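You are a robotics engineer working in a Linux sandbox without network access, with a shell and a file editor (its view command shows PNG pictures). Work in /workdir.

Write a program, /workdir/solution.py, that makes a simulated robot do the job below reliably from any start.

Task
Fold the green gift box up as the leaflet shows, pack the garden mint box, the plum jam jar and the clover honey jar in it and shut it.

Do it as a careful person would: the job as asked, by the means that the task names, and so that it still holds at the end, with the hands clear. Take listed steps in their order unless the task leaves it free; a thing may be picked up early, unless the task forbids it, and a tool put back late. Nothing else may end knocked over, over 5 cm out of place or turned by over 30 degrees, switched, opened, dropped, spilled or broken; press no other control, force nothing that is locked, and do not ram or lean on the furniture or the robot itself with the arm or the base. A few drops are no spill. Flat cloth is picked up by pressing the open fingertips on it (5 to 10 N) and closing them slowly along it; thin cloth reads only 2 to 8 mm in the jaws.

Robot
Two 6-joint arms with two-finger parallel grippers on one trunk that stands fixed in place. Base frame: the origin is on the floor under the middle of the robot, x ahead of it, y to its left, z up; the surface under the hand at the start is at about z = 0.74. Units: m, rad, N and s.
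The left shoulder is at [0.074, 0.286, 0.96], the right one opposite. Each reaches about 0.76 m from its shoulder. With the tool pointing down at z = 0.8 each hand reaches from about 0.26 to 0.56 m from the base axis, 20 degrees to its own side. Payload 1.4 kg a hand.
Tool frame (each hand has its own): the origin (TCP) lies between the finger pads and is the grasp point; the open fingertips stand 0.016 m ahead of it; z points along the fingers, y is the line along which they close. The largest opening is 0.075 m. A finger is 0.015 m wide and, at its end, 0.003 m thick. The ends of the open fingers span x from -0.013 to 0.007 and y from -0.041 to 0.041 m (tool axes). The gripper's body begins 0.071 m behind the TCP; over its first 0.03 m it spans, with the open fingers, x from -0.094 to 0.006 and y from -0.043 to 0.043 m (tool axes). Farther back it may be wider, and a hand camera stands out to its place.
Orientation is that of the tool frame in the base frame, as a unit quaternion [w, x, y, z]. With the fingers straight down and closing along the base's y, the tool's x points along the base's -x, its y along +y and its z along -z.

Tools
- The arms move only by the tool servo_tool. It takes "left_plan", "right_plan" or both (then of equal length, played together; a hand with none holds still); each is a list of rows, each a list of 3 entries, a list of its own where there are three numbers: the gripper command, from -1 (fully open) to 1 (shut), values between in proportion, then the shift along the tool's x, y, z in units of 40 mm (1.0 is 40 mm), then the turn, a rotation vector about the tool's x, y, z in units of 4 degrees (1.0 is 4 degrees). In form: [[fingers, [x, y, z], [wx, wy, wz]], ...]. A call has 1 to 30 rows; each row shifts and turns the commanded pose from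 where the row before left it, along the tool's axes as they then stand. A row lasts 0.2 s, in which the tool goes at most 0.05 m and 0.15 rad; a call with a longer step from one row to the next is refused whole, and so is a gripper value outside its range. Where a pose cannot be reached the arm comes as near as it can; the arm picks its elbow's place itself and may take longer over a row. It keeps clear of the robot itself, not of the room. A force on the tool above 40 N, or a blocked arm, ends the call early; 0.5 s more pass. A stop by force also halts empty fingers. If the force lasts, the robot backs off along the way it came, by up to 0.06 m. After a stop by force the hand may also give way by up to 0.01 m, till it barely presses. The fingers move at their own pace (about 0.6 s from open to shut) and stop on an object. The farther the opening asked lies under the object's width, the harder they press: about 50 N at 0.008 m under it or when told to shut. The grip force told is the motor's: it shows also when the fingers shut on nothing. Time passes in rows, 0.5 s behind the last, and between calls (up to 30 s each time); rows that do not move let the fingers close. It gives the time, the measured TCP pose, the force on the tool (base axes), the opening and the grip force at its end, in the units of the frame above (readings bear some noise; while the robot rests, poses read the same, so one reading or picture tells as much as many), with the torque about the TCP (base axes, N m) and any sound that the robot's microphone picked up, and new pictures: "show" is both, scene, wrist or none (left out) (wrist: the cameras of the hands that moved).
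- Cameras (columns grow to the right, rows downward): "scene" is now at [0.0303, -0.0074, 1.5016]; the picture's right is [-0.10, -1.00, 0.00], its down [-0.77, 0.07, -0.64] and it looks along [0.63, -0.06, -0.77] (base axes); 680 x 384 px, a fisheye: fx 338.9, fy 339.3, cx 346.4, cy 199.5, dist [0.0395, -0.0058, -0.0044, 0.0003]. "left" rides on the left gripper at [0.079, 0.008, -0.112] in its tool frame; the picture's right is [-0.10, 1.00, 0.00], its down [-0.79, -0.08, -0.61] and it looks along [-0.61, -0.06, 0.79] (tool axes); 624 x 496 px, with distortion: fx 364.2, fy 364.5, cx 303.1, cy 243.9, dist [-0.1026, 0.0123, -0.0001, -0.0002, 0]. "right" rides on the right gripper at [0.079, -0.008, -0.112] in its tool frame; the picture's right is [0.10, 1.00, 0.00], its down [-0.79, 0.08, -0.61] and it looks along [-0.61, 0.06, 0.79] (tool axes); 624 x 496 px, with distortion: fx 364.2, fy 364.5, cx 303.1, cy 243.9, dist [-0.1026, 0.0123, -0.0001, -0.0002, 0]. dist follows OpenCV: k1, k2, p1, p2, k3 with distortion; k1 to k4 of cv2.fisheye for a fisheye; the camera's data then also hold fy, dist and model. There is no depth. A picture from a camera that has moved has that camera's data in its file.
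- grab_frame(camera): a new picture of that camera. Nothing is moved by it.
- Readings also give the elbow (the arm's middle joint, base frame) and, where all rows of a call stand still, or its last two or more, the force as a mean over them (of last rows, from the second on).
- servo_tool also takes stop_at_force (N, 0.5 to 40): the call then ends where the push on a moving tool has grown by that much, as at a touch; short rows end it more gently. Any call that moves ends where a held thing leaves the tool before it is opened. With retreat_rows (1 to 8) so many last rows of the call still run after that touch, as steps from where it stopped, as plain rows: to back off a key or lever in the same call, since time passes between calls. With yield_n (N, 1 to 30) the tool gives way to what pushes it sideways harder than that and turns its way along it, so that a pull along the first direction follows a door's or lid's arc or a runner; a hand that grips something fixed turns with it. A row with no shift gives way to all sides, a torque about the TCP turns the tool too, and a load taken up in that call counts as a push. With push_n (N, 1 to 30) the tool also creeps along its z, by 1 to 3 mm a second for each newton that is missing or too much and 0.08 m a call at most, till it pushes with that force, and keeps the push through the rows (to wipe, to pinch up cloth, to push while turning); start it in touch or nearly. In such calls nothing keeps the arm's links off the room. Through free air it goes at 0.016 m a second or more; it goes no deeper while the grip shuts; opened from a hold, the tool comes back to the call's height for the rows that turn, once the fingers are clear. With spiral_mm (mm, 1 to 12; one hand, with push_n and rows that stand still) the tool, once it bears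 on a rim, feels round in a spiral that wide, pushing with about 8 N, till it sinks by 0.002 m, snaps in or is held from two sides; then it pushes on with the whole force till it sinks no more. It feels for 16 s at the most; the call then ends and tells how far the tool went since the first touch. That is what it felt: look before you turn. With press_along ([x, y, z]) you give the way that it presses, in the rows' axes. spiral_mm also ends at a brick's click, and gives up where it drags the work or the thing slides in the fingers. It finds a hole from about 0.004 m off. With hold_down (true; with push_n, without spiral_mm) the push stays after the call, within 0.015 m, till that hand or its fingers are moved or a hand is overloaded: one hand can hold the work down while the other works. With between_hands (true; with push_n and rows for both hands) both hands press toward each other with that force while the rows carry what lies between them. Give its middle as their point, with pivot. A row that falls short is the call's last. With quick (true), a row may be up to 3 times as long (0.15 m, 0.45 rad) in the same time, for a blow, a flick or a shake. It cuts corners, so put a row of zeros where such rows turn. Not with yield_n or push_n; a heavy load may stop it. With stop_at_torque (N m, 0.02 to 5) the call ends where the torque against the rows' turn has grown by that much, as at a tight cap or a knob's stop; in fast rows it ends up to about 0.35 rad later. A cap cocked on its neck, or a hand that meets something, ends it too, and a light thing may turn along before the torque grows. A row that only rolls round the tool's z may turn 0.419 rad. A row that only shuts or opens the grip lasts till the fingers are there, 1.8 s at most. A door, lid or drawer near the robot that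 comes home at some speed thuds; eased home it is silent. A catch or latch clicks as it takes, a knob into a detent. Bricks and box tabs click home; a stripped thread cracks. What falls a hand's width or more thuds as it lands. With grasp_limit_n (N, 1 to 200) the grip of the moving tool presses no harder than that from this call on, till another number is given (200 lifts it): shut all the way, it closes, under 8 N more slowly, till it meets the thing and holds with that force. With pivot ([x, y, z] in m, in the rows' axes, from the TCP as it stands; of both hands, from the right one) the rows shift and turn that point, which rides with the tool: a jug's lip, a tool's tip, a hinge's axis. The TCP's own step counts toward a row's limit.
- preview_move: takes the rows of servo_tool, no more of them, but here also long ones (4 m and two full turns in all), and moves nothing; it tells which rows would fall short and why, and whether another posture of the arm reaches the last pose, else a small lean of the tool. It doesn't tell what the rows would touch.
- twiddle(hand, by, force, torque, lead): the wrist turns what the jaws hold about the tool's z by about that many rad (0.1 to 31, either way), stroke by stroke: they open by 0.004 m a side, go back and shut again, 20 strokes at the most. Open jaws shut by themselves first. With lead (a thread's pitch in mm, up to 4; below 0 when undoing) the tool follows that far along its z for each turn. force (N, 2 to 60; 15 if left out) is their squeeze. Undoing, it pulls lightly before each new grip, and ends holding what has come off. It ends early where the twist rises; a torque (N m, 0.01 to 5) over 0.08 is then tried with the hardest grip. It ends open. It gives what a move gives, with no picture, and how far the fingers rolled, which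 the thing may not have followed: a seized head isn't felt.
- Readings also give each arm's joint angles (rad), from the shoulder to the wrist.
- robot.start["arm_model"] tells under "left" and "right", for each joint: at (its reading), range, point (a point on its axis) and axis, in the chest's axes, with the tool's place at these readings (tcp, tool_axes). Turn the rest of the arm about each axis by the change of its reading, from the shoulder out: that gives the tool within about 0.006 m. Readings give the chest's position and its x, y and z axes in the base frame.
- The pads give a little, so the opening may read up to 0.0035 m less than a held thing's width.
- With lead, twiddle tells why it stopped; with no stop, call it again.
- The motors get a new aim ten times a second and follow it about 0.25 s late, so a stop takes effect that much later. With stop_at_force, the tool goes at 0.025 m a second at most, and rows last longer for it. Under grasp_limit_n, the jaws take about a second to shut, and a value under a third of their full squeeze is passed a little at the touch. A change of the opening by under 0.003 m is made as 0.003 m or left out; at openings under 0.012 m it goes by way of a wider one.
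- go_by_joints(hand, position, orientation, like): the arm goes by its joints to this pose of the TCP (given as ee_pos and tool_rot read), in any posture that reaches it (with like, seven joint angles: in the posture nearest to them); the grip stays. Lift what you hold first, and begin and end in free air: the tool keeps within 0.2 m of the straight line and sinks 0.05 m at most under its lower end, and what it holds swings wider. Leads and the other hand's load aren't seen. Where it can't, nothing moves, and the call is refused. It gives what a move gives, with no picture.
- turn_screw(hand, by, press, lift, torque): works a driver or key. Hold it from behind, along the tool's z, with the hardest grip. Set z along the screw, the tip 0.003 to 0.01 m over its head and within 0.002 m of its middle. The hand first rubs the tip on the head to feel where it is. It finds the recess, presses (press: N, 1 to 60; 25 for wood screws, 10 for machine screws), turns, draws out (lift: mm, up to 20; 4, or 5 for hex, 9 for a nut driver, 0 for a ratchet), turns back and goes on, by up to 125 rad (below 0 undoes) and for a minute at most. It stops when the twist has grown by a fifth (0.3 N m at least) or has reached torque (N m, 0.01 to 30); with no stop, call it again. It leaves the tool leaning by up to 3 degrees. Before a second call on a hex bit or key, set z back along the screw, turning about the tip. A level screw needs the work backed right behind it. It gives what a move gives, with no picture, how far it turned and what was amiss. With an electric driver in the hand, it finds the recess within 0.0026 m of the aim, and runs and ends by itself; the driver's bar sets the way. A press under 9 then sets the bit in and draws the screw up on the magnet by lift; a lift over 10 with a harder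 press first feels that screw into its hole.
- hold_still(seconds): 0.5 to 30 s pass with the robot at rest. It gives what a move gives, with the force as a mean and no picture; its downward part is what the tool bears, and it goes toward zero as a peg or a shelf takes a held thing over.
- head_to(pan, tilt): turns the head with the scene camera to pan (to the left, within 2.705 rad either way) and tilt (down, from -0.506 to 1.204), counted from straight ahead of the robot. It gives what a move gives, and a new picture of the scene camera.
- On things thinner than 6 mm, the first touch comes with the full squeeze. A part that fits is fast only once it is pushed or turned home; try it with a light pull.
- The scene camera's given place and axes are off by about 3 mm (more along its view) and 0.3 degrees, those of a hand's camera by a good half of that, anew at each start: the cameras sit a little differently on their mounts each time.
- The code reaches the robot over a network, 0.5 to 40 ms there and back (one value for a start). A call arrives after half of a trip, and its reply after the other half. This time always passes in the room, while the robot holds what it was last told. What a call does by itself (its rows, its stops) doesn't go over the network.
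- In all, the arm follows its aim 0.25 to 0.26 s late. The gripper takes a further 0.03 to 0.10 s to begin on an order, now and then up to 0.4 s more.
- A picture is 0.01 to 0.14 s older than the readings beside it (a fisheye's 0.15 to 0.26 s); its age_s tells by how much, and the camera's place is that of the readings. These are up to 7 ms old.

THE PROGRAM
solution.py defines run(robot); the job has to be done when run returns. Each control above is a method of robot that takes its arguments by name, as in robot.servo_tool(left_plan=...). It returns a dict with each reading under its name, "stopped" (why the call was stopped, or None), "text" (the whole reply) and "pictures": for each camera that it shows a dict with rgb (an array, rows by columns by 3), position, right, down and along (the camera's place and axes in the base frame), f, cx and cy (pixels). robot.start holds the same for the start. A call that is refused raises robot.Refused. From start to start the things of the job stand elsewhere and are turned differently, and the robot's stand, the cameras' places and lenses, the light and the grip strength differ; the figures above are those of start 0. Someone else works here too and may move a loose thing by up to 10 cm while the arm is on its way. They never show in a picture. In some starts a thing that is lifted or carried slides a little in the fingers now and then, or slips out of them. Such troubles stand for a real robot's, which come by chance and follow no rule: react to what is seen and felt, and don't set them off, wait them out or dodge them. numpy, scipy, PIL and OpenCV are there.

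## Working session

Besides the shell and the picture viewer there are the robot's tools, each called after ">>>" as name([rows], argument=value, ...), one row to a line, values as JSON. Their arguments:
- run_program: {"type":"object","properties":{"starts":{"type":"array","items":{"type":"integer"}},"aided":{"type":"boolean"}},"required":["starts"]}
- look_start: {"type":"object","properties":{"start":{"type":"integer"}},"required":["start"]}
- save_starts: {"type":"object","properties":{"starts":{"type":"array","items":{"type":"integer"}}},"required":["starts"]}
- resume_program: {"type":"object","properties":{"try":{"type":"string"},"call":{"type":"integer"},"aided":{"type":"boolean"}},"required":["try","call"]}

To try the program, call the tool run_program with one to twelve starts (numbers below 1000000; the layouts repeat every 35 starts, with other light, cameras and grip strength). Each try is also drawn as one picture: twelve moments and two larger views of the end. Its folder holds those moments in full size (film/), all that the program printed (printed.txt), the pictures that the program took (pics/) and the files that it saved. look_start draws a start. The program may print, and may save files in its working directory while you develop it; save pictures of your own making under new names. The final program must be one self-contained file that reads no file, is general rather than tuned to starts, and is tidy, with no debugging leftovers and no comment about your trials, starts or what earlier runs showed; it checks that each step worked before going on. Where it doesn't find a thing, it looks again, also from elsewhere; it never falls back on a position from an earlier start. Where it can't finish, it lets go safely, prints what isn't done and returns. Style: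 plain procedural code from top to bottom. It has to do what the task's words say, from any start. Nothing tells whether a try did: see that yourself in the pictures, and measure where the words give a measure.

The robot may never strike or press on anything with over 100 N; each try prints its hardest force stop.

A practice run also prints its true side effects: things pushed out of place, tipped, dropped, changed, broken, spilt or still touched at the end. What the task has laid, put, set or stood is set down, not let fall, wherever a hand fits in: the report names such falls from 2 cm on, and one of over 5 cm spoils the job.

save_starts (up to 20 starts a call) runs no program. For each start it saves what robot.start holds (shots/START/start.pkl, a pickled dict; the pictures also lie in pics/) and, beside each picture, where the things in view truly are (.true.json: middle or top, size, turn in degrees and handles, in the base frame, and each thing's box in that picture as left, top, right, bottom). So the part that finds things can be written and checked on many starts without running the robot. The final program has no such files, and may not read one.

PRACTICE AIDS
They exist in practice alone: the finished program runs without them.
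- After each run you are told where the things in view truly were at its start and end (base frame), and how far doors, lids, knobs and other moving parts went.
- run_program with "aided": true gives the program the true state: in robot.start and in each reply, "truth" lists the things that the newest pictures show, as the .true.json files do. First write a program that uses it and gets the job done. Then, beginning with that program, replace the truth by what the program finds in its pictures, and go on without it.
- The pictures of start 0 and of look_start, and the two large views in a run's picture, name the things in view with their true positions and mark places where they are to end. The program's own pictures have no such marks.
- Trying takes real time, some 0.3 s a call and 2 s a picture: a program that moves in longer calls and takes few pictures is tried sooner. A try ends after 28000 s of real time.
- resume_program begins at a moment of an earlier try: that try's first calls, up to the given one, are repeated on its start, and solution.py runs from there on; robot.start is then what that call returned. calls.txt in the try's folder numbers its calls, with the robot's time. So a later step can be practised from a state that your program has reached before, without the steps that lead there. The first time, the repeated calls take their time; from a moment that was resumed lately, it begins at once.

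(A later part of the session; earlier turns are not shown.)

```bash
cd /workdir/dev && cat arm.py main.py stages.py dbg.py
```

```text
import itertools
import re
import numpy as np
import cv2
from scipy.spatial.transform import Rotation

# ---------------------------------------------------------------- geometry

def turn(axis, degrees):
    return Rotation.from_rotvec(np.radians(degrees) * np.array(axis, float)).as_matrix()
def from_vector(v):
    return cv2.Rodrigues(np.asarray(v, float))[0]
def to_vector(R):
    return Rotation.from_matrix(R).as_rotvec()
def rx(a):
    return np.array([[1, 0, 0], [0, np.cos(a), -np.sin(a)], [0, np.sin(a), np.cos(a)]])
def ry(a):
    return np.array([[np.cos(a), 0, np.sin(a)], [0, 1, 0], [-np.sin(a), 0, np.cos(a)]])
def rz(a):
    return np.array([[np.cos(a), -np.sin(a), 0], [np.sin(a), np.cos(a), 0], [0, 0, 1]])
def cos(degrees):
    return np.cos(np.radians(degrees))
def sin(degrees):
    return np.sin(np.radians(degrees))
def vec(*v):
    return np.array(v, float)

# ---------------------------------------------------------------- arms
SIDE = {'left': 1, 'right': -1}
Q_LOW = vec(-2.58, -1.535, 0.035, -1.535, -1.535, -2.059)
Q_HIGH = vec(2.58, 2.059, 3.054, 1.535, 1.535, 2.059)
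STIFFNESS = vec(80, 80, 80, 20, 10, 10)
FLANGE = vec(0.044, 0, 0.1663)
TIP = vec(0, 0, 0.016)
HULL = np.array([(x, y * s, z) for x, y, z in ((7, 41, 0), (-94, 43, -76), (95, 18, -120), (95, 18, -150), (-74, 20, -215), (-14, 20, -215)) for s in (1, -1)]) / 1000
TABLE = 0.74
UP, NONE = vec(0, 0, 1), vec(0, 0, 0)
S = {}

def shoulder(h):
    return vec(0.06, 0.3 * SIDE[h], 0.96)
def frames(h, q):
    R = rz(q[0])
    points, axes = [shoulder(h)], [R[:, 2]]
    p = points[0] + R @ [0.02, 0, 0]
    for j, link in ((1, [0, 0, 0.264]), (2, [-0.06, 0, 0.245]), (3, [0, 0, 0.074])):
        points.append(p); axes.append(R[:, 1])
        R = R @ ry(q[j]); p = p + R @ link
    points += [p, p]
    axes.append(R[:, 0]); R = R @ rx(q[4]); axes.append(R[:, 2])
    return np.array(points), np.array(axes), R @ rz(q[5])
def fk(h, q):
    points, _, R = frames(h, q)
    return points[5] + R @ FLANGE, R
def ik(h, p, R):
    w = p - R @ FLANGE - shoulder(h)
    q1 = np.arctan2(w[1], w[0])
    M = rz(-q1) @ R
    phi = np.arctan2(M[0, 2], M[2, 2]) % (2 * np.pi)
    r, z = np.hypot(w[0], w[1]) - 0.02 - 0.074 * np.sin(phi), w[2] - 0.074 * np.cos(phi)
    a, b = 0.264, np.hypot(0.06, 0.245)
    c = (r * r + z * z - a * a - b * b) / (2 * a * b)
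    e = np.arccos(np.clip(c, -1, 1))
    q2 = np.arctan2(r, z) - np.arctan2(b * np.sin(e), a + b * np.cos(e))
    q3 = e + np.arctan2(0.06, 0.245)
    q = vec(q1, q2, q3, phi - q2 - q3, np.arcsin(np.clip(-M[1, 2], -1, 1)), np.arctan2(M[1, 0], M[1, 1]))
    return q, min(np.min(q - Q_LOW), np.min(Q_HIGH - q), (1 - c) * 3)
def gravity(h, q):
    P, A, R = frames(h, q)
    centres = np.array([(P[1] + P[2]) / 2, (P[2] + P[3]) / 2, (P[3] + P[5]) / 2, P[5], P[5] + R @ [0.005, 0, 0.09]])
    weights = vec(1.47, 0.98, 0.47, 0.4, 0.55) * 9.81
    torque = np.zeros(6)
    for j in range(1, 6):
        d = weights[j - 1:] @ (centres[j - 1:] - P[j])
        torque[j] = d[0] * A[j, 1] - d[1] * A[j, 0]
    return torque
def joint_error(h, q):
    offset, sag, play = KNOWN[SLOT[h]][12:].reshape(3, 6)
    g = gravity(h, q)
    return offset + sag * g + play * np.tanh(g / 0.1)
def true_pose(h, q):
    shift, twist = KNOWN[SLOT[h]][6:12].reshape(2, 3)
    p, R = fk(h, q + joint_error(h, q))
    Q = from_vector(twist)
    return Q @ (p - shoulder(h)) + shoulder(h) + shift, Q @ R
def reading_for(h, p, R):
    shift, twist = KNOWN[SLOT[h]][6:12].reshape(2, 3)
    Q = from_vector(twist)
    q, margin = ik(h, Q.T @ (p - shoulder(h) - shift) + shoulder(h), Q.T @ R)
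    q = q - joint_error(h, q)
    return q, min(margin + 0.03, np.min(q - Q_LOW), np.min(Q_HIGH - q))
def friction(h, q):
    g = gravity(h, q)[1]
    return vec(0.55, 0.6 + 0.18 * abs(g), 1.39, 0.43, 0.19, 0.16) / STIFFNESS, vec(0, -0.04 * g, -0.19, 0, 0, 0) / STIFFNESS
def read(reply):
    for h in SIDE:
        a, s = reply[h + '_joint angles'], -SIDE[h]
        S[h]['q'] = vec(s * a[0], a[1], a[3], a[4], s * (a[5] - np.pi / 2), s * a[6])
        S[h]['force'] = vec(*reply.get(h + '_mean force', reply[h + '_wrist_force']))
        S[h]['width'] = reply[h + '_width'] * 1000
        S[h]['grip'] = reply[h + '_gripper_force']
    S['clicks'] += sum(line.count('click') for line in reply['text'].split('\n') if line.startswith('heard'))
    return reply
def check(condition, trouble):
    if not condition:
        raise RuntimeError(trouble)

# ---------------------------------------------------------------- poses in the box's frame (mm)
def box_frame():
    return vec(KNOWN[0], KNOWN[1], TABLE), rz(KNOWN[2])
def world(p):
    origin, Q = box_frame()
    return origin + np.asarray(p, float) @ Q.T / 1000
def local(p):
    origin, Q = box_frame()
    return (np.asarray(p) - origin) @ Q * 1000
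def hand(camera, toward=0, lean=0):
    """fingers down, the camera toward one azimuth, then leaned over toward another"""
    return turn([-sin(toward), cos(toward), 0], lean) @ rz(np.radians(camera)) @ np.diag([1.0, -1, -1])
def pose(p, R, width=None, force=(0, 0, 0)):
    Q = box_frame()[1]
    return world(p), Q @ R, width, Q @ vec(*force)
def tip(h):
    p, R = true_pose(h, S[h]['q'])
    return p + R @ TIP, R
def target(h, p, R):
    q, margin = reading_for(h, p - R @ TIP, R)
    check(margin > -0.08, "a place is out of the %s arm's reach" % h)
    return np.clip(q, Q_LOW, Q_HIGH)
def margin_at(h, key):
    return reading_for(h, key[0] - key[1] @ TIP, key[1])[1]
def easiest(h, choices):
    """of several lists of poses, the one that keeps the arm farthest from its limits and from the trunk"""
    def ease(p, R, *_):
        return min(margin_at(h, (p, R)), 0.1 + 4 * (np.min(p[0] + HULL @ R[0]) - 0.195), 0.1 + 4 * (p[0] - 0.24), 0.16)
    return max(choices, key=lambda keys: min(ease(*key) for key in keys))

def as_plan(h, rows):
    poses = [fk(h, q) for q in [S[h]['command'], *(q for q, _ in rows)]]
    return [[float(np.clip(1 - width / 37.5, -1, 1)), (R.T @ (p2 - p) / 0.04).tolist(), (to_vector(R.T @ R2) / np.radians(4)).tolist()]
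            for (p, R), (p2, R2), (_, width) in zip(poses, poses[1:], rows)]
def clear_of_trunk(h, rows):
    """shifts the rows that would meet the robot's own body a little outward"""
    for _ in range(6):
        poses = [fk(h, q) for q, _ in rows]
        if min(np.min(p[0] + HULL @ R[0]) for p, R in poses[:30]) > 0.235:
            break
        text = S['robot'].preview_move(**{h + '_plan': as_plan(h, rows[:30])})['text']
        if "robot's body" not in text:
            break
        short = [int(number) - 1 for number in re.search(r'short: rows? ([\d, ]+)', text).group(1).split(',')]
        shifted = [S[h]['command']] + [ik(h, p + [0.005 * (i in short), 0, 0], R)[0] for i, (p, R) in enumerate(poses)]
        rows = [row for a, b, (_, width) in zip(shifted, shifted[1:], rows) for row in steps(h, a, b, width)]
    return rows
def send(plans, **options):
    """plays the rows (joint command and opening) of one hand or both"""
    plans = {h: clear_of_trunk(h, rows) for h, rows in plans.items()}
    n = max(len(rows) for rows in plans.values())
    plans = {h: rows + rows[-1:] * (n - len(rows)) for h, rows in plans.items()}
    last = {h: (S[h]['command'], S[h]['opening']) for h in SIDE}
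    reply = read(S['robot'].servo_tool(**{h + '_plan': as_plan(h, rows[:30]) for h, rows in plans.items()}, **options))
    for h, rows in plans.items():
        S[h]['command'], S[h]['opening'] = rows[:30][-1]
    if reply['stopped'] or 'out of reach' in reply['text']:
        for h in SIDE:
            S[h]['command'] = S[h]['q']
        check('left the tool' in str(reply['stopped']), 'a move was cut short')
        done = min(n - 1, int(re.search(r'row (\d+)', reply['stopped']).group(1)))
        rest = {h: plans[h][done:] if h in plans else [last[h]] for h in SIDE}
        send({h: steps(h, S[h]['q'], *rest[h][0]) + rest[h][1:] for h in SIDE})
    elif n > 30:
        send({h: rows[30:] for h, rows in plans.items()}, **options)
def steps(h, q0, q1, width, pace=1):
    """rows that take the command from q0 to q1, none longer than a row may be"""
    n = 1
    while True:
        qs = [q0 + (q1 - q0) * i / n for i in range(n + 1)]
        ps = [fk(h, q) for q in qs]
        over = max(max(np.linalg.norm(a[0] - b[0]) / 0.047, np.linalg.norm(to_vector(a[1].T @ b[1])) / 0.143) for a, b in zip(ps, ps[1:])) / pace
        if over <= 1:
            return [(q, width) for q in qs[1:]]
        n = int(np.ceil(n * over))
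def command_for(h, point, force):
    """the joint command that holds the present target against friction and gives this push"""
    arm = S[h]
    P, A, R = frames(h, arm['target'])
    point = point + R @ arm.get('contact', np.zeros(3))
    dead, bias = friction(h, arm['target'])
    lead = arm['way'] * dead + bias + arm['trim']
    return np.clip(arm['target'] + lead + np.cross(A, point - P) @ force / STIFFNESS, Q_LOW, Q_HIGH)
def row_counts(h, keys, speed):
    counts = []
    for a, b in zip([S[h]['aim'], *keys], keys):
        turned = np.linalg.norm(to_vector(a[1].T @ b[1]))
        counts.append(int(np.ceil(max(1, np.linalg.norm(b[0] - a[0]) * 5000 / speed, turned / min(0.11, speed / 800), np.linalg.norm(b[3] - a[3]) / 5))))
    return counts
def plan(h, keys, counts, speed):
    arm = S[h]
    p0, R0, w0, F0 = arm['aim']
    command, at, rows = arm['command'], arm['q'].copy(), []
    for (p, R, w, F), n in zip(keys, counts):
        w = w0 if w is None else w
        v = to_vector(R0.T @ R)
        for t in np.arange(1, n + 1) / n:
            point, force = p0 + (p - p0) * t, F0 + (F - F0) * t
            q = target(h, point, R0 @ from_vector(v * t))
            if force.any():
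                arm['way'], at = np.tanh((q - arm['target']) / 0.004), q
                arm['trim'] = arm['trim'] * 0.8
            elif np.abs(q - arm['target']).max() > 1e-4:
                moves = np.abs(q - at) > 0.002
                way = np.where(moves, np.sign(q - at), arm['way'])
                arm['trim'] = np.where(way == arm['way'], arm['trim'] * 0.9, 0)
                arm['way'], at = way, np.where(moves, q, at)
            arm['target'] = q
            new = command_for(h, point, force)
            rows += steps(h, command, new, w if w == 0 else w0 + (w - w0) * t, 1 if speed > 30 else 0.3)
            command = new
        p0, R0, w0, F0 = p, R, w, F
    arm['aim'] = p0, R0, w0, F0
    return rows
def move(h, keys, speed=120, rest=1, **options):
    rows = plan(h, keys, row_counts(h, keys, speed), speed)
    send({h: rows + rows[-1:] * rest}, **options)
def move_both(left, right, speed=120, rest=1, **options):
    """both hands move, and pass their poses together"""
    counts = np.maximum(row_counts('left', left, speed), row_counts('right', right, speed))
    plans = {'left': plan('left', left, counts, speed), 'right': plan('right', right, counts, speed)}
    send({h: rows + rows[-1:] * rest for h, rows in plans.items()}, **options)
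def travel(h, key):
    arm = S[h]
    p, R, w, F = key
    w = arm['opening'] if w is None else w
    q = target(h, p, R)
    arm.update(aim=(p, R, w, F), target=q, way=np.sign(q - arm['q']), trim=np.zeros(6))
    rows = steps(h, arm['command'], command_for(h, p, F), w)
    send({h: rows + rows[-1:]})
def settle(h, within=1.5, tries=3):
    arm = S[h]
    for _ in range(tries):
        if np.linalg.norm(tip(h)[0] - arm['aim'][0]) * 1000 < within or np.linalg.norm(arm['force']) > 20:
            return
        error = arm['target'] - arm['q']
        way = np.where(np.abs(error) > 0.0015, np.sign(error), arm['way'])
        arm['trim'] = np.clip(np.where(way * arm['way'] > 0, arm['trim'] + error, 0), -0.06, 0.06)
        arm['way'] = way
        rows = steps(h, arm['command'], command_for(h, arm['aim'][0], arm['aim'][3]), arm['opening'])
        send({h: rows + rows[-1:]})
def bear(h, newtons):
    """a hand that is in touch presses down till its reading shows that force; gives the push that it took"""
    p, R, w, F = S[h]['aim']
    for _ in range(4):
        missing = newtons - S[h]['force'][2]
        if abs(missing) < 2.5:
            break
        F = F - [0, 0, np.clip(missing, -12, 14)]
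        move(h, [(p, R, w, F)], speed=30, rest=2)
    return -F[2]
def ease_off(h):
    """the hand stays where it is and stops pushing"""
    S[h].update(aim=(*tip(h), S[h]['opening'], NONE), target=S[h]['q'], way=np.zeros(6), trim=np.zeros(6), contact=NONE)
    move(h, [S[h]['aim']], rest=2)
    return S[h]['aim'][:2]
def wait(seconds):
    read(S['robot'].hold_still(seconds=seconds))
def begin(robot):
    S.update(robot=robot, left={}, right={}, bent=set(), locked=set(), clicks=0)
    read(robot.start)
    for h in SIDE:
        picture, (w, *xyz) = robot.start['pictures'][h], robot.start[h + '_tool_rot']
        R = Rotation.from_quat([*xyz, w]).as_matrix()
        S[h]['eye'] = R.T @ (picture['position'] - vec(*robot.start[h + '_ee_pos'])), R.T @ np.c_[picture['right'], picture['down'], picture['along']]
        S[h].update(command=S[h]['q'], target=S[h]['q'], opening=75, way=np.zeros(6), trim=np.zeros(6), aim=(*tip(h), 75, np.zeros(3)))

# ---------------------------------------------------------------- the job
STEPS = (('laying the blank out', lay_out), ('bending the flaps', bend_flaps), ('folding the back ears', fold_back_ears),
         ('raising the front wall', fold_front), ('folding the front ears', fold_front_ears),
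         ('raising the back wall and locking the right wall', fold_right_side), ('locking the left wall', fold_left_side),
         ('packing the gifts', pack_all), ('folding the wings', fold_wings), ('shutting the lid', close_lid), ('tidying up', tidy_up))
def run(robot):
    begin(robot)
    for done, (_, step) in enumerate(STEPS):
        try:
            step()
        except (RuntimeError, robot.Refused) as trouble:
            print('Stopped, as %s. Not done: %s.' % (trouble, ', '.join(words for words, _ in STEPS[done:])))
            for h in SIDE:
                try:
                    withdraw(h)
                except (RuntimeError, robot.Refused) as trouble:
                    print('The %s hand could not back off fully, as %s.' % (h, trouble))
            return
    print('The box is folded, packed and shut.')
STAGES=[('lay',lay_out),('flaps',bend_flaps),('ears',fold_back_ears),('front',fold_front),('fears',fold_front_ears),('right',fold_right_side),('left',fold_left_side),('pack',pack_all),('wings',fold_wings),('lid',close_lid),('tidy',tidy_up)]

# ======== development only
import pickle, sys, traceback
np.set_printoptions(suppress=True,linewidth=200)
TN={'front wall':'front','back wall':'back','lid':'lid','tuck flap':'tuck'}
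for _s in SIDE: TN.update({_s+' front ear':_s+' front ear',_s+' back ear':_s+' back ear',_s+' outer wall':_s+' outer',_s+' wall top':_s+' top',_s+' inner wall':_s+' inner',_s+' lid wing':_s+' wing'})
AB={n:''.join(w[0] for w in n.split()) if ' ' in n else {'front':'F','back':'B'}.get(n,n) for n in NAMES}
TRUE={}
class Log:
    def __init__(s, robot):
        s.r = robot; s.start = robot.start; s.Refused = robot.Refused; s.log = []; s.n = 0
        s.keep('start', {}, robot.start)
    def keep(s, name, kw, r):
        d = {k: v for k, v in r.items() if k != 'pictures'}
        d['pictures'] = {c: {k: (v if k != 'rgb' else cv2.imencode('.jpg', v[:, :, ::-1], [1, 97])[1]) for k, v in p.items()} for c, p in (r.get('pictures') or {}).items()}
        d['known']=KNOWN.copy(); d['at']=caller()
        s.log.append((s.n, name, kw, d))
        if d['pictures']:
          for t in r.get('truth',[]):
            k=t['name'].replace('green gift box','').strip()
            if k in TN: TRUE[TN[k]]=t['now']
            else: TRUE[k or 'box']=t
    def __getattr__(s, name):
        def f(**kw):
            s.n += 1
            r = getattr(s.r, name)(**kw)
            s.keep(name, kw, r)
            for l in r.get('text','').split('\n'):
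                if 'lick' in l or 'ound' in l or 'thud' in l or 'out of reach' in l: print('! #%d'%s.n,caller(),l[:150])
            if r.get('stopped'): print('! #%d'%s.n,caller(),'STOP',str(r['stopped'])[:110])
            return r
        return f
def caller():
    f=sys._getframe(); out=[]
    while f:
        n=f.f_code.co_name
        if f.f_globals is globals() and n[0]!='<' and n not in('caller','f','keep','send','move','move_both','travel','settle','bear','look','snap','wrapped','run','where','truth','wait','__init__','after_look','check'): out.append('%s:%d'%(n,f.f_lineno-f.f_code.co_firstlineno))
        f=f.f_back
    return out[0] if out else ''
def where(h,t=''):
    p,R=tip(h); Q=box_frame()[1]
    print('   m #%d'%S['robot'].n,caller(),t,h[0],local(p).round(1),'err',((p-S[h]['aim'][0])@Q*1000).round(),'F',(S[h]['force']@Q).round(),'w',round(S[h]['width'],1),S[h]['grip'])
def state(): return ' '.join('%s=%.0f'%(AB[k],v) for k,v in TRUE.items() if k in AB and abs(v)>1.5)
def truth(*cams):
    for c in ('scene',*cams): S['robot'].grab_frame(camera=c)
    b=TRUE.get('box'); print('  T #%d'%S['robot'].n,caller(),b and (b['centre'],b['yaw'],b['tilt']),state())
def wrap(name,after):
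    f=globals()[name]
    def wrapped(*a,**k):
        try: r=f(*a,**k)
        except RuntimeError as e:
            if name=='look': after(None,*a,**k)
            raise
        after(r,*a,**k); return r
    globals()[name]=wrapped
def after_look(views,*hands,expect={},anew=()):
    if anew: expect=[k for g in anew for k in g]
    b=TRUE.get('box'); e=''
    if b: e='err %.0f %.0f %.0f'%(*(KNOWN[:2]-b['centre'][:2])*1000,np.degrees(KNOWN[2])-b['yaw'])+(' TILT %d'%b['tilt'] if b['tilt']>1 else '')
    print('L #%d'%S['robot'].n,caller(),'%.0f %.0f %.0f'%(KNOWN[0]*1000,KNOWN[1]*1000,np.degrees(KNOWN[2])),e,views and ','.join('%d/%d'%(v['agree'],v['belied']) for v in views),' '.join('%s %.0f(%.0f)'%(AB[k],angle(k),TRUE.get(k,-99)) for k in expect),'|',state())
wrap('look',after_look)
wrap('move',lambda r,h,*a,**k:where(h)); wrap('move_both',lambda r,*a,**k:[where(h) for h in SIDE]); wrap('settle',lambda r,h,*a,**k:where(h,'settled')); wrap('bear',lambda r,h,*a,**k:where(h,'bear %.0f'%r))
wrap('find_tray',lambda r,v,*a:print('tray',v and v['camera'],r,[TRUE.get('preserves tray',{}).get(k) for k in('centre','yaw')])); wrap('survey_table',lambda r:print('table',np.round(r,3)))
def after_cal(r,h,n):
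    e=KNOWN[SLOT[h]]; print('cal',h[0],(e[6:9]*1000).round(),np.degrees(e[12:18]).round(1),'scene',(KNOWN[SLOT['scene']][:3]*1000).round(1),np.degrees(KNOWN[SLOT['scene']][3:]).round(2))
wrap('calibrate',after_cal)
def after_item(r,name,view,near,span,packed=False):
    t=TRUE.get(name,{}); c=t.get('centre',[0,0,0])
    print('item #%d'%S['robot'].n,name[:5],view['camera'][0],'%.2f'%S.get('score',0),r and ('err',((r[0]-c)[:2]*1000).round(),round((r[1]-t.get('yaw',0)+180)%360-180) if 'mint' in name else ''),'true',local(c).round() if packed else c,t.get('tilt'))
wrap('find_item',after_item)
def mark(name):
    S.setdefault('marks',{})[name]=pickle.dumps(({k:v for k,v in S.items() if k not in('robot','reply','marks')},KNOWN,DOUBT,TRUE))
    print('MARK',name,S['robot'].n)
def run(robot):
    robot=Log(robot)
    if 'RESUME' in globals() and len(robot.start.get('pictures',{}))<3: S.update(robot=robot,left={},right={},bent=set(),locked=set(),clicks=0); read(robot.start)
    else: begin(robot)
    first=0
    if 'RESUME' in globals():
        for name,st in RESUME.items():
            s,k,d,t=pickle.loads(st)
            if np.abs(s['left']['q']-S['left']['q']).max()+np.abs(s['right']['q']-S['right']['q']).max()<0.01:
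                S.update(s); S.setdefault('clicks',0); S.setdefault('locked',set()); KNOWN[:]=k; DOUBT[:]=d; TRUE.update(t); first=[n for n,_ in STAGES].index(name[0])+1
    old=sys.stdout; sys.stdout=open('out.txt','w')
    try:
        for name,f in STAGES[first:]:
            f(); mark(name)
            if name==LAST: break
    except Exception: traceback.print_exc(file=sys.stdout); print(traceback.format_exc().split('\n')[-2][:150],file=old)
    finally:
        pickle.dump(robot.log,open('log.pkl','wb')); pickle.dump(S.get('marks',{}),open('marks.pkl','wb')); sys.stdout.close(); sys.stdout=old
```

```bash
cd /workdir/dev && cat vis.py see.py table.py
```

```text
# ---------------------------------------------------------------- the box (mm: x right, y toward the lid)
CARD = 3.0
def mirrored(half):
    return half + [(-x, y) for x, y in half[::-1]]
# name: parent, a point of the crease, azimuth in which the panel lies from it, outline in the flat blank
PANELS = {'base': (None, (0, 0), 0, mirrored([(98.3, -59), (98.3, 59)])),
          'front': ('base', (0, -59), -90, mirrored([(10, -121.6), (94.9, -121.6), (94.9, -59)])),
          'back': ('base', (0, 59), 90, mirrored([(94.9, 59), (94.9, 122)])),
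          'lid': ('back', (0, 122), 90, mirrored([(87.1, 122), (87.1, 236.4)])),
          'tuck': ('lid', (0, 236.4), 90, mirrored([(82.5, 236.4), (81.6, 277), (75.3, 287), (64, 292.7)]))}
for side, s in SIDE.items():
    EAR = [(94.9, 63), (146, 64), (149.4, 68), (149.4, 103.7), (125, 117.3), (94.9, 120.7)]
    for name, parent, crease, outline in (
            ('front ear', 'front', 94.9, [(x, -y) for x, y in EAR]),
            ('back ear', 'back', 94.9, EAR),
            ('outer', 'base', 98.3, [(98.3, -60.5), (161.3, -60.5), (161.3, 60.5), (98.3, 60.5)]),
            ('top', side + ' outer', 161.3, [(161.3, -56.4), (168.2, -56.4), (168.2, 56.4), (161.3, 56.4)]),
            ('inner', side + ' top', 168.2, [(168.2, -56.4), (228.5, -53), (228.5, 53), (168.2, 56.4)]),
            ('wing', 'lid', 87.1, [(87.1, 123.4), (105.7, 131), (118.3, 141.5), (131.7, 158.5), (140.5, 174), (140.4, 210.5), (87.1, 230)])):
        PANELS[side + ' ' + name] = (parent, (-s * crease, 0), 90 + 90 * s, [(-s * x, y) for x, y in outline])

def folded(angles):
    """for each panel the turn and shift that take it from the flat blank to its place"""
    placed = {'base': (np.eye(3), np.zeros(3))}
    for name, (parent, crease, out, _) in PANELS.items():
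        if parent:
            R, t = placed[parent]
            F, c = turn([sin(out), -cos(out), 0], angles.get(name, 0)), vec(*crease, CARD / 2)
            placed[name] = R @ F, t + R @ (c - F @ c)
    return placed

# ---------------------------------------------------------------- seeing the box
NAMES = list(PANELS)
def blank_map():
    """the number of the panel at each millimetre of the flat blank, -1 beside it"""
    image = np.full((600, 600), -1, np.int16)
    for i, name in enumerate(NAMES):
        cv2.fillPoly(image, [np.int32((np.array(PANELS[name][3]) + [300, 200]) * 16)], i, shift=4)
    return image
BLANK = blank_map()
def panel_at(xy):
    i = np.clip(np.rint(xy + [300, 200]), 0, 599).astype(int)
    return BLANK[i[..., 1], i[..., 0]]
def blank_edges():
    """points along the panels' edges: the panel, the place, the outward normal, and whether the edge is cut"""
    rows = []
    for i, name in enumerate(NAMES):
        outline = np.array(PANELS[name][3], float)
        for a, b in zip(outline, np.roll(outline, -1, 0)):
            length = np.linalg.norm(b - a)
            out = vec(b[1] - a[1], a[0] - b[0]) / length
            out *= np.sign(out @ (a - outline.mean(0)))
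            for s in np.arange(3 + (length - 6) % 6 / 2, length - 2.9, 6):
                p = a + (b - a) * s / length
                tab = abs(p[0]) > 225 and 17 < abs(p[1]) < 45
                if not tab and np.hypot(p[0], p[1] + 121.6) > 13:
                    rows.append([i, *p, CARD / 2, *out, 0, panel_at(p + 1.2 * out) < 0])
    rows = np.array(rows)
    return rows[:, 0].astype(int), rows[:, 1:4], rows[:, 4:7], rows[:, 7] > 0
EDGE_PANEL, EDGE_POINT, EDGE_OUT, EDGE_CUT = blank_edges()
def carried_by(name):
    return {name} | (carried_by(PANELS[name][0]) if PANELS[name][0] else set())
CARRIES = np.array([[crease in carried_by(name) for crease in NAMES[1:]] for name in NAMES])

# what is estimated: the box's x, y and turn, its crease angles, then for each camera the errors of its mount and of the arm under it
BOX = 2 + len(NAMES)
SLOT = {'scene': slice(BOX, BOX + 6), 'left': slice(BOX + 6, BOX + 36), 'right': slice(BOX + 36, BOX + 66)}
ARM_DOUBT = np.r_[[0.002] * 3, [0.003] * 3, [0.007] * 3, [0.01] * 3, [0.035] * 6, 0.001, 0.002, 0.002, 0.006, 0.01, 0.005, 0.001, 0.001, 0.001, 0.002, 0.003, 0.005]
DOUBT = np.diag(np.r_[[0.02] * 3, [0.002] * (BOX - 3), [0.003] * 3, [0.005] * 3, ARM_DOUBT, ARM_DOUBT] ** 2)
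KNOWN = np.zeros(len(DOUBT))
def angle(name):
    return np.degrees(KNOWN[2 + NAMES.index(name)])
def panels_in_room():
    origin, Q = box_frame()
    placed = folded({name: angle(name) for name in NAMES[1:]})
    return np.array([Q @ placed[name][0] for name in NAMES]), np.array([origin + Q @ placed[name][1] / 1000 for name in NAMES])
def wooden(red, green, blue):
    brown = (red - blue > 0.28) & (green - red < -0.07)
    return brown & (green > np.percentile(np.r_[green[brown], 5], 75) - 0.7)
def snap(camera):
    return as_view(camera, S['robot'].grab_frame(camera=camera)['pictures'][camera])
def as_view(camera, picture):
    """a picture with its greenness and the look of wood at each pixel"""
    view = dict(picture, camera=camera, slip=np.zeros(6), axes=np.c_[picture['right'], picture['down'], picture['along']])
    red, green, blue = np.log(cv2.GaussianBlur(picture['rgb'].astype(np.float32), (0, 0), 0.7) + 8).transpose(2, 0, 1)
    view['green'], view['wood'] = green - red, np.float32(wooden(red, green, blue))
    if camera in SIDE:
        offset, turned = S[camera]['eye']
        R = view['axes'] @ turned.T
        view['q'] = ik(camera, picture['position'] - R @ offset, R)[0]
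    return view
def camera_pose(view):
    """the camera's true place and axes, and how they shift and turn with each of its errors"""
    h, errors = view['camera'], KNOWN[SLOT[view['camera']]]
    if h in SIDE:
        p, R = true_pose(h, view['q'])
        C, A = p + R @ S[h]['eye'][0], R @ S[h]['eye'][1]
    else:
        C, A = vec(*view['position']), view['axes']
    C, A = C + A @ errors[:3] + view['slip'][:3], from_vector(view['slip'][3:]) @ A @ from_vector(errors[3:6])
    moves = [np.c_[A.T, np.zeros((3, 3))], np.c_[np.zeros((3, 3)), A.T]]
    if h in SIDE:
        points, axes, _ = frames(h, view['q'] + joint_error(h, view['q']))
        joints, g = np.c_[np.cross(axes, C - points), axes], gravity(h, view['q'])[:, None]
        moves += [np.eye(3, 6), np.c_[np.cross(np.eye(3), C - shoulder(h)), np.eye(3)], joints, joints * g, joints * np.tanh(g / 0.1)]
    return C, A, np.vstack(moves)
def project(view, q):
    """the pixels of points that are given in the camera's axes"""
    k, r = view['dist'], np.hypot(q[..., 0], q[..., 1]) + 1e-9
    t = np.arctan2(r, q[..., 2])
    if view['model'] == 'fisheye':
        scale = t * np.polyval([*k[3::-1], 1], t * t) / r
    else:
        t = np.tan(np.minimum(t, 1.05))
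        scale = t * np.polyval([k[4], k[1], k[0], 1], t * t) / r
    return np.stack([view['f'] * q[..., 0] * scale + view['cx'], view['fy'] * q[..., 1] * scale + view['cy']], -1)
def pick(image, pixels):
    pixels = np.float32(pixels)
    return cv2.remap(image, pixels[..., 0], pixels[..., 1], cv2.INTER_LINEAR)
def first_hit(C, P, turns, shifts, spared):
    """how far from the camera the rays toward these points meet the card, as a share of the points' distance"""
    start, way = np.einsum('kj,kji->ki', C - shifts, turns) * 1000, (P - C) @ turns * 1000
    share = (CARD / 2 - start[:, None, 2]) / (way[..., 2] + 1e-9)
    number = np.arange(len(NAMES))[:, None]
    hit = (panel_at(start[:, None, :2] + share[..., None] * way[..., :2]) == number) & (share > 0) & (number != spared)
    return np.where(hit, share, np.inf).min(0)
def match_edges(view, reach, turns, shifts, chosen):
    """seeks the card's edges within so many pixels of where they should be; gives points, panels, gradients, offsets and how many are belied"""
    C, A, _ = camera_pose(view)
    panel, R = EDGE_PANEL[chosen], turns[EDGE_PANEL[chosen]]
    P = np.einsum('nij,nj->ni', R, EDGE_POINT[chosen] / 1000) + shifts[panel]
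    out = np.einsum('nij,nj->ni', R, EDGE_OUT[chosen])
    distance = np.linalg.norm(P - C, axis=1)
    ray, face = (P - C) / distance[:, None], R[:, :, 2]
    face = -face * np.sign((face * ray).sum(1))[:, None]
    side = np.cross(np.cross(face, out), ray)
    side *= (np.sign((side * out).sum(1)) / (np.linalg.norm(side, axis=1) + 1e-9))[:, None]
    band = -(face * side).sum(1) * CARD / 1000
    rim = P + np.where(EDGE_CUT[chosen, None], face, side) * CARD / 2000
    pixel = project(view, (rim - C) @ A)
    normal = project(view, (rim + side * 0.001 - C) @ A) - pixel
    gain = np.linalg.norm(normal, axis=1) * 1000 + 1e-6
    band = np.where(EDGE_CUT[chosen], np.maximum(band, 0), 0) * gain
    seen = ((pixel > 4) & (pixel < np.array(view['green'].shape[::-1]) - 5)).all(1) & (distance > 0.06) & (gain > 200)
    seen &= first_hit(C, P, turns, shifts, panel) > 1 - 0.004 / distance
    backed = np.isfinite(first_hit(C, rim + side * ((band + 3) / gain)[:, None], turns, shifts, -1))
    seen &= np.isfinite(first_hit(C, rim - side * (2.5 / gain)[:, None], turns, shifts, -1)) & (~backed | (band > 0.9))
    if not seen.any():
        return np.zeros((0, 3)), panel[:0], np.zeros((0, 3)), np.zeros(0), 0
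    P, panel, pixel, normal, side, gain, band, backed = (a[seen] for a in (P, panel, pixel, normal, side, gain, band, backed))
    stride = np.where(backed, np.maximum(0.5, band / 6), 0.5)[:, None]
    n = int(2 * reach) + 1
    offsets = np.arange(-n - 12, n + 13) * stride
    line = pixel[:, None] + (offsets + (backed * band / 2)[:, None])[..., None] * (normal * 1000 / gain[:, None])[:, None]
    green, wood = pick(view['green'], line), pick(view['wood'], line)
    def at(profile, k):
        return profile[:, 12 + k:profile.shape[1] - 12 + k]
    def strength(k):
        return np.where(backed[:, None], np.minimum(at(green, k - 7), at(green, k + 7)) - at(green, k), at(green, k - 2) - at(green, k + 2))
    before, here, after = strength(-1), strength(0), strength(1)
    beyond = np.where(backed[:, None], at(green, 7) > 0.15, np.maximum(at(wood, 6), at(wood, 12) * (band > 2)[:, None]) > 0.5)
    found = (here > 0.1) & (here >= before) & (here > after) & (at(green, -6) > 0.15) & beyond & (np.abs(at(offsets, 0)) <= reach)
    exact = at(offsets, 0) + stride * (before - after) / (2 * np.minimum(before + after - 2 * here, -1e-6))
    best = np.where(found, np.abs(exact) - 2 * here, np.inf).argmin(1)
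    offset, ok = exact[np.arange(len(P)), best], found.any(1)
    belied = ~ok & ((wood[:, n + 6] > 0.5) | (green[:, n + 9:n + 19].min(1) > 0.2))
    return P[ok], panel[ok], (side * gain[:, None])[ok], offset[ok], belied.sum()
def fit(views, reaches, prior, free=len(KNOWN)):
    """moves the estimate till the card's edges lie on those in the pictures; gives its new doubt and the number of edges that agree"""
    weight = np.linalg.inv(DOUBT[:free, :free])
    for reach in reaches:
        turns, shifts = panels_in_room()
        parents = [NAMES.index(PANELS[name][0]) for name in NAMES[1:]]
        hinges = np.array([turns[k] @ vec(*PANELS[name][1], CARD / 2) / 1000 + shifts[k] for k, name in zip(parents, NAMES[1:])])
        axes = np.array([turns[k] @ vec(sin(PANELS[name][2]), -cos(PANELS[name][2]), 0) for k, name in zip(parents, NAMES[1:])])
        H, b, own, agree = weight.copy(), weight @ (prior - KNOWN)[:free], [], 0
        for view in views:
            P, panel, g, offset, view['belied'] = match_edges(view, reach, turns, shifts, EDGE_PANEL >= 0)
            C, _, moves = camera_pose(view)
            J, K = np.zeros((len(P), len(KNOWN))), -np.c_[g, np.cross(P - C, g)]
            J[:, :2], J[:, 2] = g[:, :2], np.cross(P - shifts[0], g)[:, 2]
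            J[:, 3:BOX] = (np.cross(axes, P[:, None] - hinges) * g[:, None]).sum(2) * CARRIES[panel]
            J[:, SLOT[view['camera']]] = K @ moves.T
            w = 0.5 / (1 + (offset / max(0.8, reach / 3)) ** 2) / max(1, reach / 4)
            J, loose = J[:, :free], np.diag(1 / np.repeat((0.0007, 0.0025) if view['camera'] in SIDE else (0.0003, 0.0005), 3) ** 2)
            U, V, c = np.linalg.inv(K.T * w @ K + loose), K.T * w @ J, K.T * w @ offset - loose @ view['slip']
            H += J.T * w @ J - V.T @ U @ V
            b += J.T * w @ offset - V.T @ U @ c
            own.append((U, V, c))
            view['agree'] = (np.abs(offset) < 1.2).sum()
            agree += view['agree']
        step = np.linalg.solve(H, b)
        KNOWN[:free] += step
        for view, (U, V, c) in zip(views, own):
            view['slip'] += U @ (c - V @ step)
    return np.linalg.inv(H), agree
def search_box(views, span, step, turn_span, turn_step):
    """tries the box all around the present estimate and keeps the pose that covers most green and least wood"""
    flat = np.mgrid[-230:231:23, -115:300:23].reshape(2, -1).T
    panel = panel_at(flat)
    flat, panel = np.c_[flat, np.full(len(flat), CARD)][panel >= 0], panel[panel >= 0]
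    turns, shifts = panels_in_room()
    P = np.einsum('nij,nj->ni', turns[panel], flat / 1000) + shifts[panel] - shifts[0]
    grid = np.mgrid[-span:span + 1e-6:step, -span:span + 1e-6:step, 0:1].reshape(3, -1).T
    yaws = np.radians(np.arange(-turn_span, turn_span + 0.1, turn_step))
    score = np.zeros((len(yaws), len(grid))) - 20 * np.linalg.norm(grid, axis=1) - np.abs(yaws)[:, None]
    for view in views:
        C, A, _ = camera_pose(view)
        evidence = np.float32(view['green'] > 0.15) - view['wood']
        for i, yaw in enumerate(yaws):
            score[i] += pick(evidence, project(view, (grid[:, None] + P @ rz(yaw).T + shifts[0] - C) @ A)).sum(1)
    i, k = np.unravel_index(score.argmax(), score.shape)
    KNOWN[:3] += [*grid[k, :2], yaws[i]]
    return score.max() / len(P)
def search_creases(views, ranges):
    """tries a crease, or one and the next, at all angles of their ranges and keeps those at which the edges agree best"""
    chosen, likely, scores = CARRIES[EDGE_PANEL, NAMES.index(next(iter(ranges))) - 1], vec(*map(angle, ranges)), {}
    for angles in itertools.product(*ranges.values()):
        believe(dict(zip(ranges, angles)))
        turns, shifts = panels_in_room()
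        scores[angles] = -0.03 * np.abs(angles - likely).sum()
        for view in views:
            offset, belied = match_edges(view, 4, turns, shifts, chosen)[3:]
            scores[angles] += np.exp(-(offset / 2.5) ** 2).sum() - 0.5 * belied
    believe(dict(zip(ranges, max(scores, key=scores.get))))
def loosen(creases):
    """from now on the box and these creases may lie otherwise than believed; gives the belief"""
    DOUBT[:BOX] = DOUBT[:, :BOX] = 0
    DOUBT[:BOX, :BOX] = np.diag(np.r_[0.01, 0.01, 0.1, np.radians([creases.get(name, 0.1) for name in NAMES[1:]])] ** 2)
    return KNOWN.copy()
def look(*hands, expect={}, anew=()):
    """finds the box; measures the creases in expect near the angles given there, and each group of creases in anew at any angle"""
    views = [snap(camera) for camera in ('scene', *hands)]
    searches = [{name: np.arange(min(angle(name), likely) - 12, max(angle(name), likely) + 25, 3)} for name, likely in expect.items()]
    searches += [{name: range(-45 if 'front ear' in name else -3, 112, 1 + 2 * len(group)) for name in group} for group in anew if group[0] not in S['locked']]
    sought = set().union(*searches)
    believe(expect)
    belief = KNOWN.copy()
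    for area in ((0.02, 0.005, 9, 3), (0.13, 0.013, 48, 6)):
        KNOWN[:] = belief
        loosen({name: 20 if name in sought else 2 for name in S['bent'] | sought})
        search_box(views, *area)
        prior = np.r_[KNOWN[:3], belief[3:]]
        for _ in range(2 if anew else 1):
            fit(views, (12, 8, 5, 3), prior, BOX)
            for ranges in searches:
                search_creases(views, ranges)
            prior[3:BOX] = np.where(np.isin(NAMES[1:], list(sought)), KNOWN[3:BOX], prior[3:BOX])
        agree = fit(views, (4, 3, 2, 2), prior, BOX)[1]
        if agree > 40 + 2 * views[0]['belied'] + sum(view['belied'] for view in views[1:]):
            S['bent'] |= {name for name in sought if name in expect or abs(angle(name)) > 6}
            return views
    KNOWN[:] = belief
    raise RuntimeError('the box is not seen as expected')
def believe(angles):
    for name, degrees in angles.items():
        KNOWN[2 + NAMES.index(name)] = np.radians(degrees)

# ---------------------------------------------------------------- finding the blank and calibrating on it
def park(h):
    travel(h, (vec(0.34, 0.47 * SIDE[h], 0.96), hand(180 + 25 * SIDE[h], 180 + 30 * SIDE[h], 15), 75, NONE))
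def find_blank():
    for pan in (0.1, 0.6, -0.5):
        read(S['robot'].head_to(pan=pan, tilt=1.0))
        wait(0.5)
        views = [snap('scene')]
        KNOWN[:3] = 0.47 * np.cos(pan + 0.35), 0.47 * np.sin(pan + 0.35), -np.pi / 2
        search_box(views, 0.216, 0.018, 170, 10)
        if search_box(views, 0.015, 0.005, 9, 3) > 0.75:
            DOUBT[:] = fit(views, (8, 4, 3, 2), loosen({}))[0]
            return
    raise RuntimeError('the flat box is not to be seen')
def in_free_air(h, q):
    p, R = fk(h, q)
    hull = p + R @ TIP + HULL @ R.T
    return (hull > [0.21, -0.62, TABLE + 0.1]).all() and (hull < [0.6, 0.62, 1.3]).all() and (hull[:, 1] * SIDE[h] > -0.32).all() and p[0] > 0.27
def go_to_viewpoint(h, dice):
    """takes the hand to one more posture from which its camera sees the blank"""
    for _ in range(9000):
        R = hand(*dice.uniform([0, 0, 0], [360, 360, 55]))
        camera = world(dice.uniform([-110, -40, 0], [110, 150, 0])) - R @ S[h]['eye'][1][:, 2] * dice.uniform(0.25, 0.42)
        p = camera - R @ S[h]['eye'][0]
        q, margin = reading_for(h, p, R)
        if margin > 0.15 and all(in_free_air(h, between) for between in np.linspace(q, S[h]['q'], 10)[:-1]):
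            travel(h, (p + R @ TIP, R, 75, NONE))
            return
    raise RuntimeError('the %s camera finds no view of the blank' % h)
def calibrate(h, count):
    """learns from pictures of the flat blank how the arm and its camera truly stand"""
    dice = np.random.default_rng(count)
    for _ in range(3):
        look()
        views = [snap('scene')]
        for _ in range(count):
            go_to_viewpoint(h, dice)
            views.append(snap(h))
        while not all(in_free_air(h, q) for q in np.linspace(S[h]['q'], S[h]['parked'], 10)[1:-1]):
            go_to_viewpoint(h, dice)
        park(h)
        before = KNOWN[:3].copy()
        look()
        if np.abs((KNOWN[:3] - before) / [0.002, 0.002, 0.01]).max() < 1:
            break
    prior, doubt = loosen({}), DOUBT.copy()
    for view in views:
        unsure = DOUBT[SLOT[view['camera']], SLOT[view['camera']]].trace() > 0.002
        DOUBT[:] = fit([view], (45, 30, 20, 12, 8, 5, 3, 2) if unsure else (16, 12, 8, 5, 3, 2), KNOWN.copy())[0]
    DOUBT[:] = doubt
    DOUBT[:], agree = fit(views, (4, 3, 2, 2), prior)
    if agree < 40 * count:
        raise RuntimeError('the %s camera does not make out the blank' % h)

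# ---------------------------------------------------------------- the table and the tray
def from_above(view, centre, cells, cell):
    """the logarithms of red, green and blue on a level grid around a point (rows along x, columns along y), and where they are known"""
    C, A, _ = camera_pose(view)
    grid = np.mgrid[-cells:cells + 1, -cells:cells + 1, 0:1][..., 0].transpose(1, 2, 0) * cell
    rays = (centre + grid - C) @ A
    image = pick(view['rgb'], project(view, rays))
    return np.log(np.float32(image) + 8).transpose(2, 0, 1), image.any(2) & (rays[..., 2] > 0.55 * np.linalg.norm(rays, axis=2))
def best_match(maps, pattern, size, centre, cell, turns, margin=1):
    """slides and turns a pattern, a function of x and y in mm, over maps; gives its best place, turn and score"""
    n, best = int(size / cell / 1000), (None, 0, -np.inf)
    x, y = np.mgrid[-n:n + 1, -n:n + 1] * cell * 1000
    for yaw in turns:
        kernels = pattern(x * cos(yaw) + y * sin(yaw), y * cos(yaw) - x * sin(yaw))
        scores = [cv2.filter2D(np.float32(image), -1, np.float32(kernel), borderType=cv2.BORDER_CONSTANT) for image, kernel in zip(maps, kernels)]
        score = np.maximum(scores, 0).prod(0)[margin:-margin, margin:-margin] ** (1 / len(maps))
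        if score.max() > best[2]:
            best = centre + cell * vec(*(np.array(np.unravel_index(score.argmax(), score.shape)) - len(score) // 2), 0), yaw, score.max()
    return best
def share(mask):
    return mask / mask.sum()
def survey_table():
    """gives how near the table's front edge is, and how far the room behind the box's place reaches"""
    (red, green, blue), _ = from_above(snap('scene'), vec(0.5, 0.1, TABLE), 100, 0.004)
    wood = wooden(red, green, blue)
    free = wood & (green > np.median(green[wood]) - 0.35) | (green - red > -0.07) & (green - blue > 0.2)
    near = np.flatnonzero(free[:88, 25:175].mean(1) < 0.3).max(initial=0)
    far = 113 + np.flatnonzero(free[113:, 107:158].mean(1) < 0.8).min(initial=88)
    return 0.1 + 0.004 * near, 0.1 + 0.004 * far
def tray_pattern(x, y):
    beyond = np.maximum(np.abs(x) - 65, np.abs(y) - 135)
    return [(share((beyond < 0) & (beyond > -22)) - share((beyond > 0) & (beyond < 22))) / 2]
def find_tray(view, near=vec(0.45, -0.2, 0), span=0.36):
    """gives the middle of the tray at the height of its rim and its turn, or None"""
    centre, turns = vec(*near[:2], TABLE + 0.011), range(0, 180, 5)
    for cell in (0.005, 0.002):
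        (red, green, blue), known = from_above(view, centre, int(span / cell), cell)
        wood = wooden(red, green, blue)
        if not wood.any():
            return None
        grey = np.clip(4 - 6 * (red - blue) / np.percentile((red - blue)[wood], 60), -1, 1)
        grey = np.where(green - red > 0.15, -1, grey) * (known & (green > np.median(green[wood]) - 0.6))
        centre, yaw, score = best_match([grey], tray_pattern, 175, centre, cell, turns)
        span, turns = 0.19, np.arange(yaw - 4, yaw + 4.1)
    return (centre, yaw) if score > 0.5 else None
def slide_tray(tray, goal):
    """the right hand takes the tray by a long rim and slides its middle to that y"""
    h = 'right'
    def way(centre, yaw):
        choices = []
        for lean in (0, 20, 40):
            for side, along in ((1, 90), (1, -90), (-1, 90), (-1, -90)):
                R = hand(yaw + along, yaw + along, lean)
                p = centre + side * vec(cos(yaw), sin(yaw), 0) * 0.067 + UP * (0.007 * sin(lean) - 0.006)
                end, off = p + [0, goal - centre[1], 0], UP * 0.07 - R[:, 2] * 0.05
                choices.append([(place, R, 34, NONE) for place in (p + off, p, end, end + off)])
        return easiest(h, choices)
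    for _ in range(3):
        travel(h, way(*tray)[0])
        before, tray = tray[0], find_tray(snap(h), tray[0], 0.26) or tray
        if np.linalg.norm(tray[0] - before) < 0.015:
            break
    above, (p, R, _, _), (end, *_), away = way(*tray)
    travel(h, above)
    move(h, [(p + UP * 0.018, R, 34, NONE)])
    settle(h)
    move(h, [(p, R, 34, -3 * UP)], speed=30)
    press = -UP * bear(h, 6)
    move(h, [(p, R, 0, press)], rest=5, grasp_limit_n=35)
    if S[h]['width'] > 1.5:
        move(h, [(end, R, 0, press + [0, 3 * np.sign(end[1] - p[1]), 0])], speed=50)
        p = end
    move(h, [(p, R, 24, NONE)], rest=2, grasp_limit_n=200)
    move(h, [(p + away[0] - end, R, 24, NONE)])
    park(h)
def blank_points(place, points):
    return points @ rz(place[2]).T / 1000 + [*place[:2], TABLE]
def tray_gap(tray, shift, points):
    """how near these points come to the tray when it is shifted that far to the left"""
    within = np.abs((points - tray[0] - [0, shift, 0]) @ turn(UP, tray[1]))[:, :2] - [0.065, 0.135]
    return np.linalg.norm(np.maximum(within, 0), axis=1).min()
def clear_the_way(places):
    """slides the tray to the right if the blank would come near it at any of these places"""
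    swept = np.vstack([blank_points(place, EDGE_POINT[EDGE_CUT]) for place in places])
    for _ in range(3):
        tray = find_tray(snap('scene'))
        if tray is None or tray_gap(tray, 0, swept) > 0.045:
            return
        S.setdefault('tray', tray[0][1])
        slide_tray(tray, tray[0][1] - next(shift for shift in np.arange(0.02, 1, 0.005) if tray_gap(tray, -shift, swept) > 0.06))
def put_tray_back():
    """slides the tray back to where it stood, as far as the box leaves room"""
    box = world(np.mgrid[-100:101:20, -60:61:20, 0:1].reshape(3, -1).T)
    for _ in range(3):
        tray = find_tray(snap('scene'))
        check(tray, 'the tray is not to be seen')
        way = S['tray'] - tray[0][1]
        shift = next((shift for shift in np.arange(0, way, 0.004) if tray_gap(tray, shift, box) < 0.02), way)
        if abs(shift) < 0.015:
            break
        slide_tray(tray, tray[0][1] + shift)
    check(abs(way) < 0.05, 'the tray is not back at its place')
def drag_blank(goal):
    """two fingertips press on the flat blank and take it to its place, stretch by stretch"""
    spots = np.c_[np.mgrid[-200:201:20, -100:260:20].reshape(2, -1).T, np.full(378, CARD)]
    flat = [i for i, name in enumerate(NAMES) if name not in S['bent']]
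    spots = spots[np.isin([panel_at(spots[:, :2] + 18 * vec(cos(a), sin(a))) for a in range(0, 360, 45)], flat).all(0)]
    for tries in range(9):
        look()
        way = goal - KNOWN[:3]
        way[2] = (way[2] + np.pi) % (2 * np.pi) - np.pi
        if np.abs(way / [0.008, 0.015, 0.07]).max() < max(1, tries / 3):
            return
        places = np.linspace(KNOWN[:3], KNOWN[:3] + way / max(1, abs(way[2]) / 0.65), 6)
        paths, keys = np.array([blank_points(place, spots) for place in places]), {}
        for h in SIDE:
            distance = np.linalg.norm((paths - shoulder(h))[..., :2], axis=2)
            fault = np.max([max(0.3, S['edge'] + 0.03) - paths[..., 0], distance - 0.57, 0.27 - distance, 0 * distance], axis=(0, 1))
            aside = np.minimum(SIDE[h] * (paths[..., 1] - places[:, 1:2]), 0.12).min(0)
            k = np.argmax(aside - 10 * fault - 0.2 * np.linalg.norm(spots, axis=1) / 1000)
            path, (x, y, _) = paths[:, k], shoulder(h) - paths[3, k]
            R = hand(*np.degrees([np.arctan2(y, x)] * 2), np.interp(distance[:, k].max(), [0.36, 0.57], [0, 40]))
            pull = 4 * (path[-1] - path[0]) / np.linalg.norm(path[-1] - path[0])
            keys[h] = [(p + UP * 0.007 * max(0, -R[2, 0]), R, 0, pull) for p in path]
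            travel(h, (path[0] + UP * 0.08, R, 0, NONE))
        before = KNOWN[:2].copy()
        look(*SIDE)
        if np.linalg.norm(KNOWN[:2] - before) < 0.012:
            move_both(*[[(p + UP * 0.012, R, 0, NONE)] for p, R, _, _ in (keys[h][0] for h in SIDE)])
            move_both(*[[(*keys[h][0][:3], -press * UP) for press in (4, 10)] for h in SIDE], speed=30)
            for h in SIDE:
                if S[h]['force'][2] < 10:
                    bear(h, 10)
            move_both(*[[(p, R, 0, pull + S[h]['aim'][3]) for p, R, _, pull in keys[h]] for h in SIDE], speed=50)
            for h in 2 * list(SIDE):
                settle(h, 6, 1)
            move_both(*[[(p + UP * lift, R, 0, NONE) for lift in (0, 0.09)] for p, R, _, _ in (keys[h][-1] for h in SIDE)])
            KNOWN[:3] = places[-1]
        for h in SIDE:
            park(h)
    raise RuntimeError('the blank cannot be brought to a working place')
def workplace(offset):
    """the place for folding, turned by so many degrees from the left arm's line"""
    return vec(S['x'], 0.17, np.arctan2(-0.13, S['x'] - 0.06) + np.radians(offset))
def lay_out():
    for h in SIDE:
        park(h)
        S[h]['parked'] = S[h]['q']
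    find_blank()
    for h in SIDE:
        calibrate(h, 7)
    S['edge'], far = survey_table()
    S['x'] = max(np.clip(far - 0.3, 0.355, 0.375), S['edge'] + 0.075)
    goal = workplace(-71) - [0, 0.02, 0]
    persist(clear_the_way, [*np.linspace(KNOWN[:3], goal, 6), workplace(-60), workplace(-46)], hands=['right'])
    persist(drag_blank, goal)
    read(S['robot'].head_to(pan=0.1, tilt=1.0))
    for h in SIDE:
        calibrate(h, 10)
```

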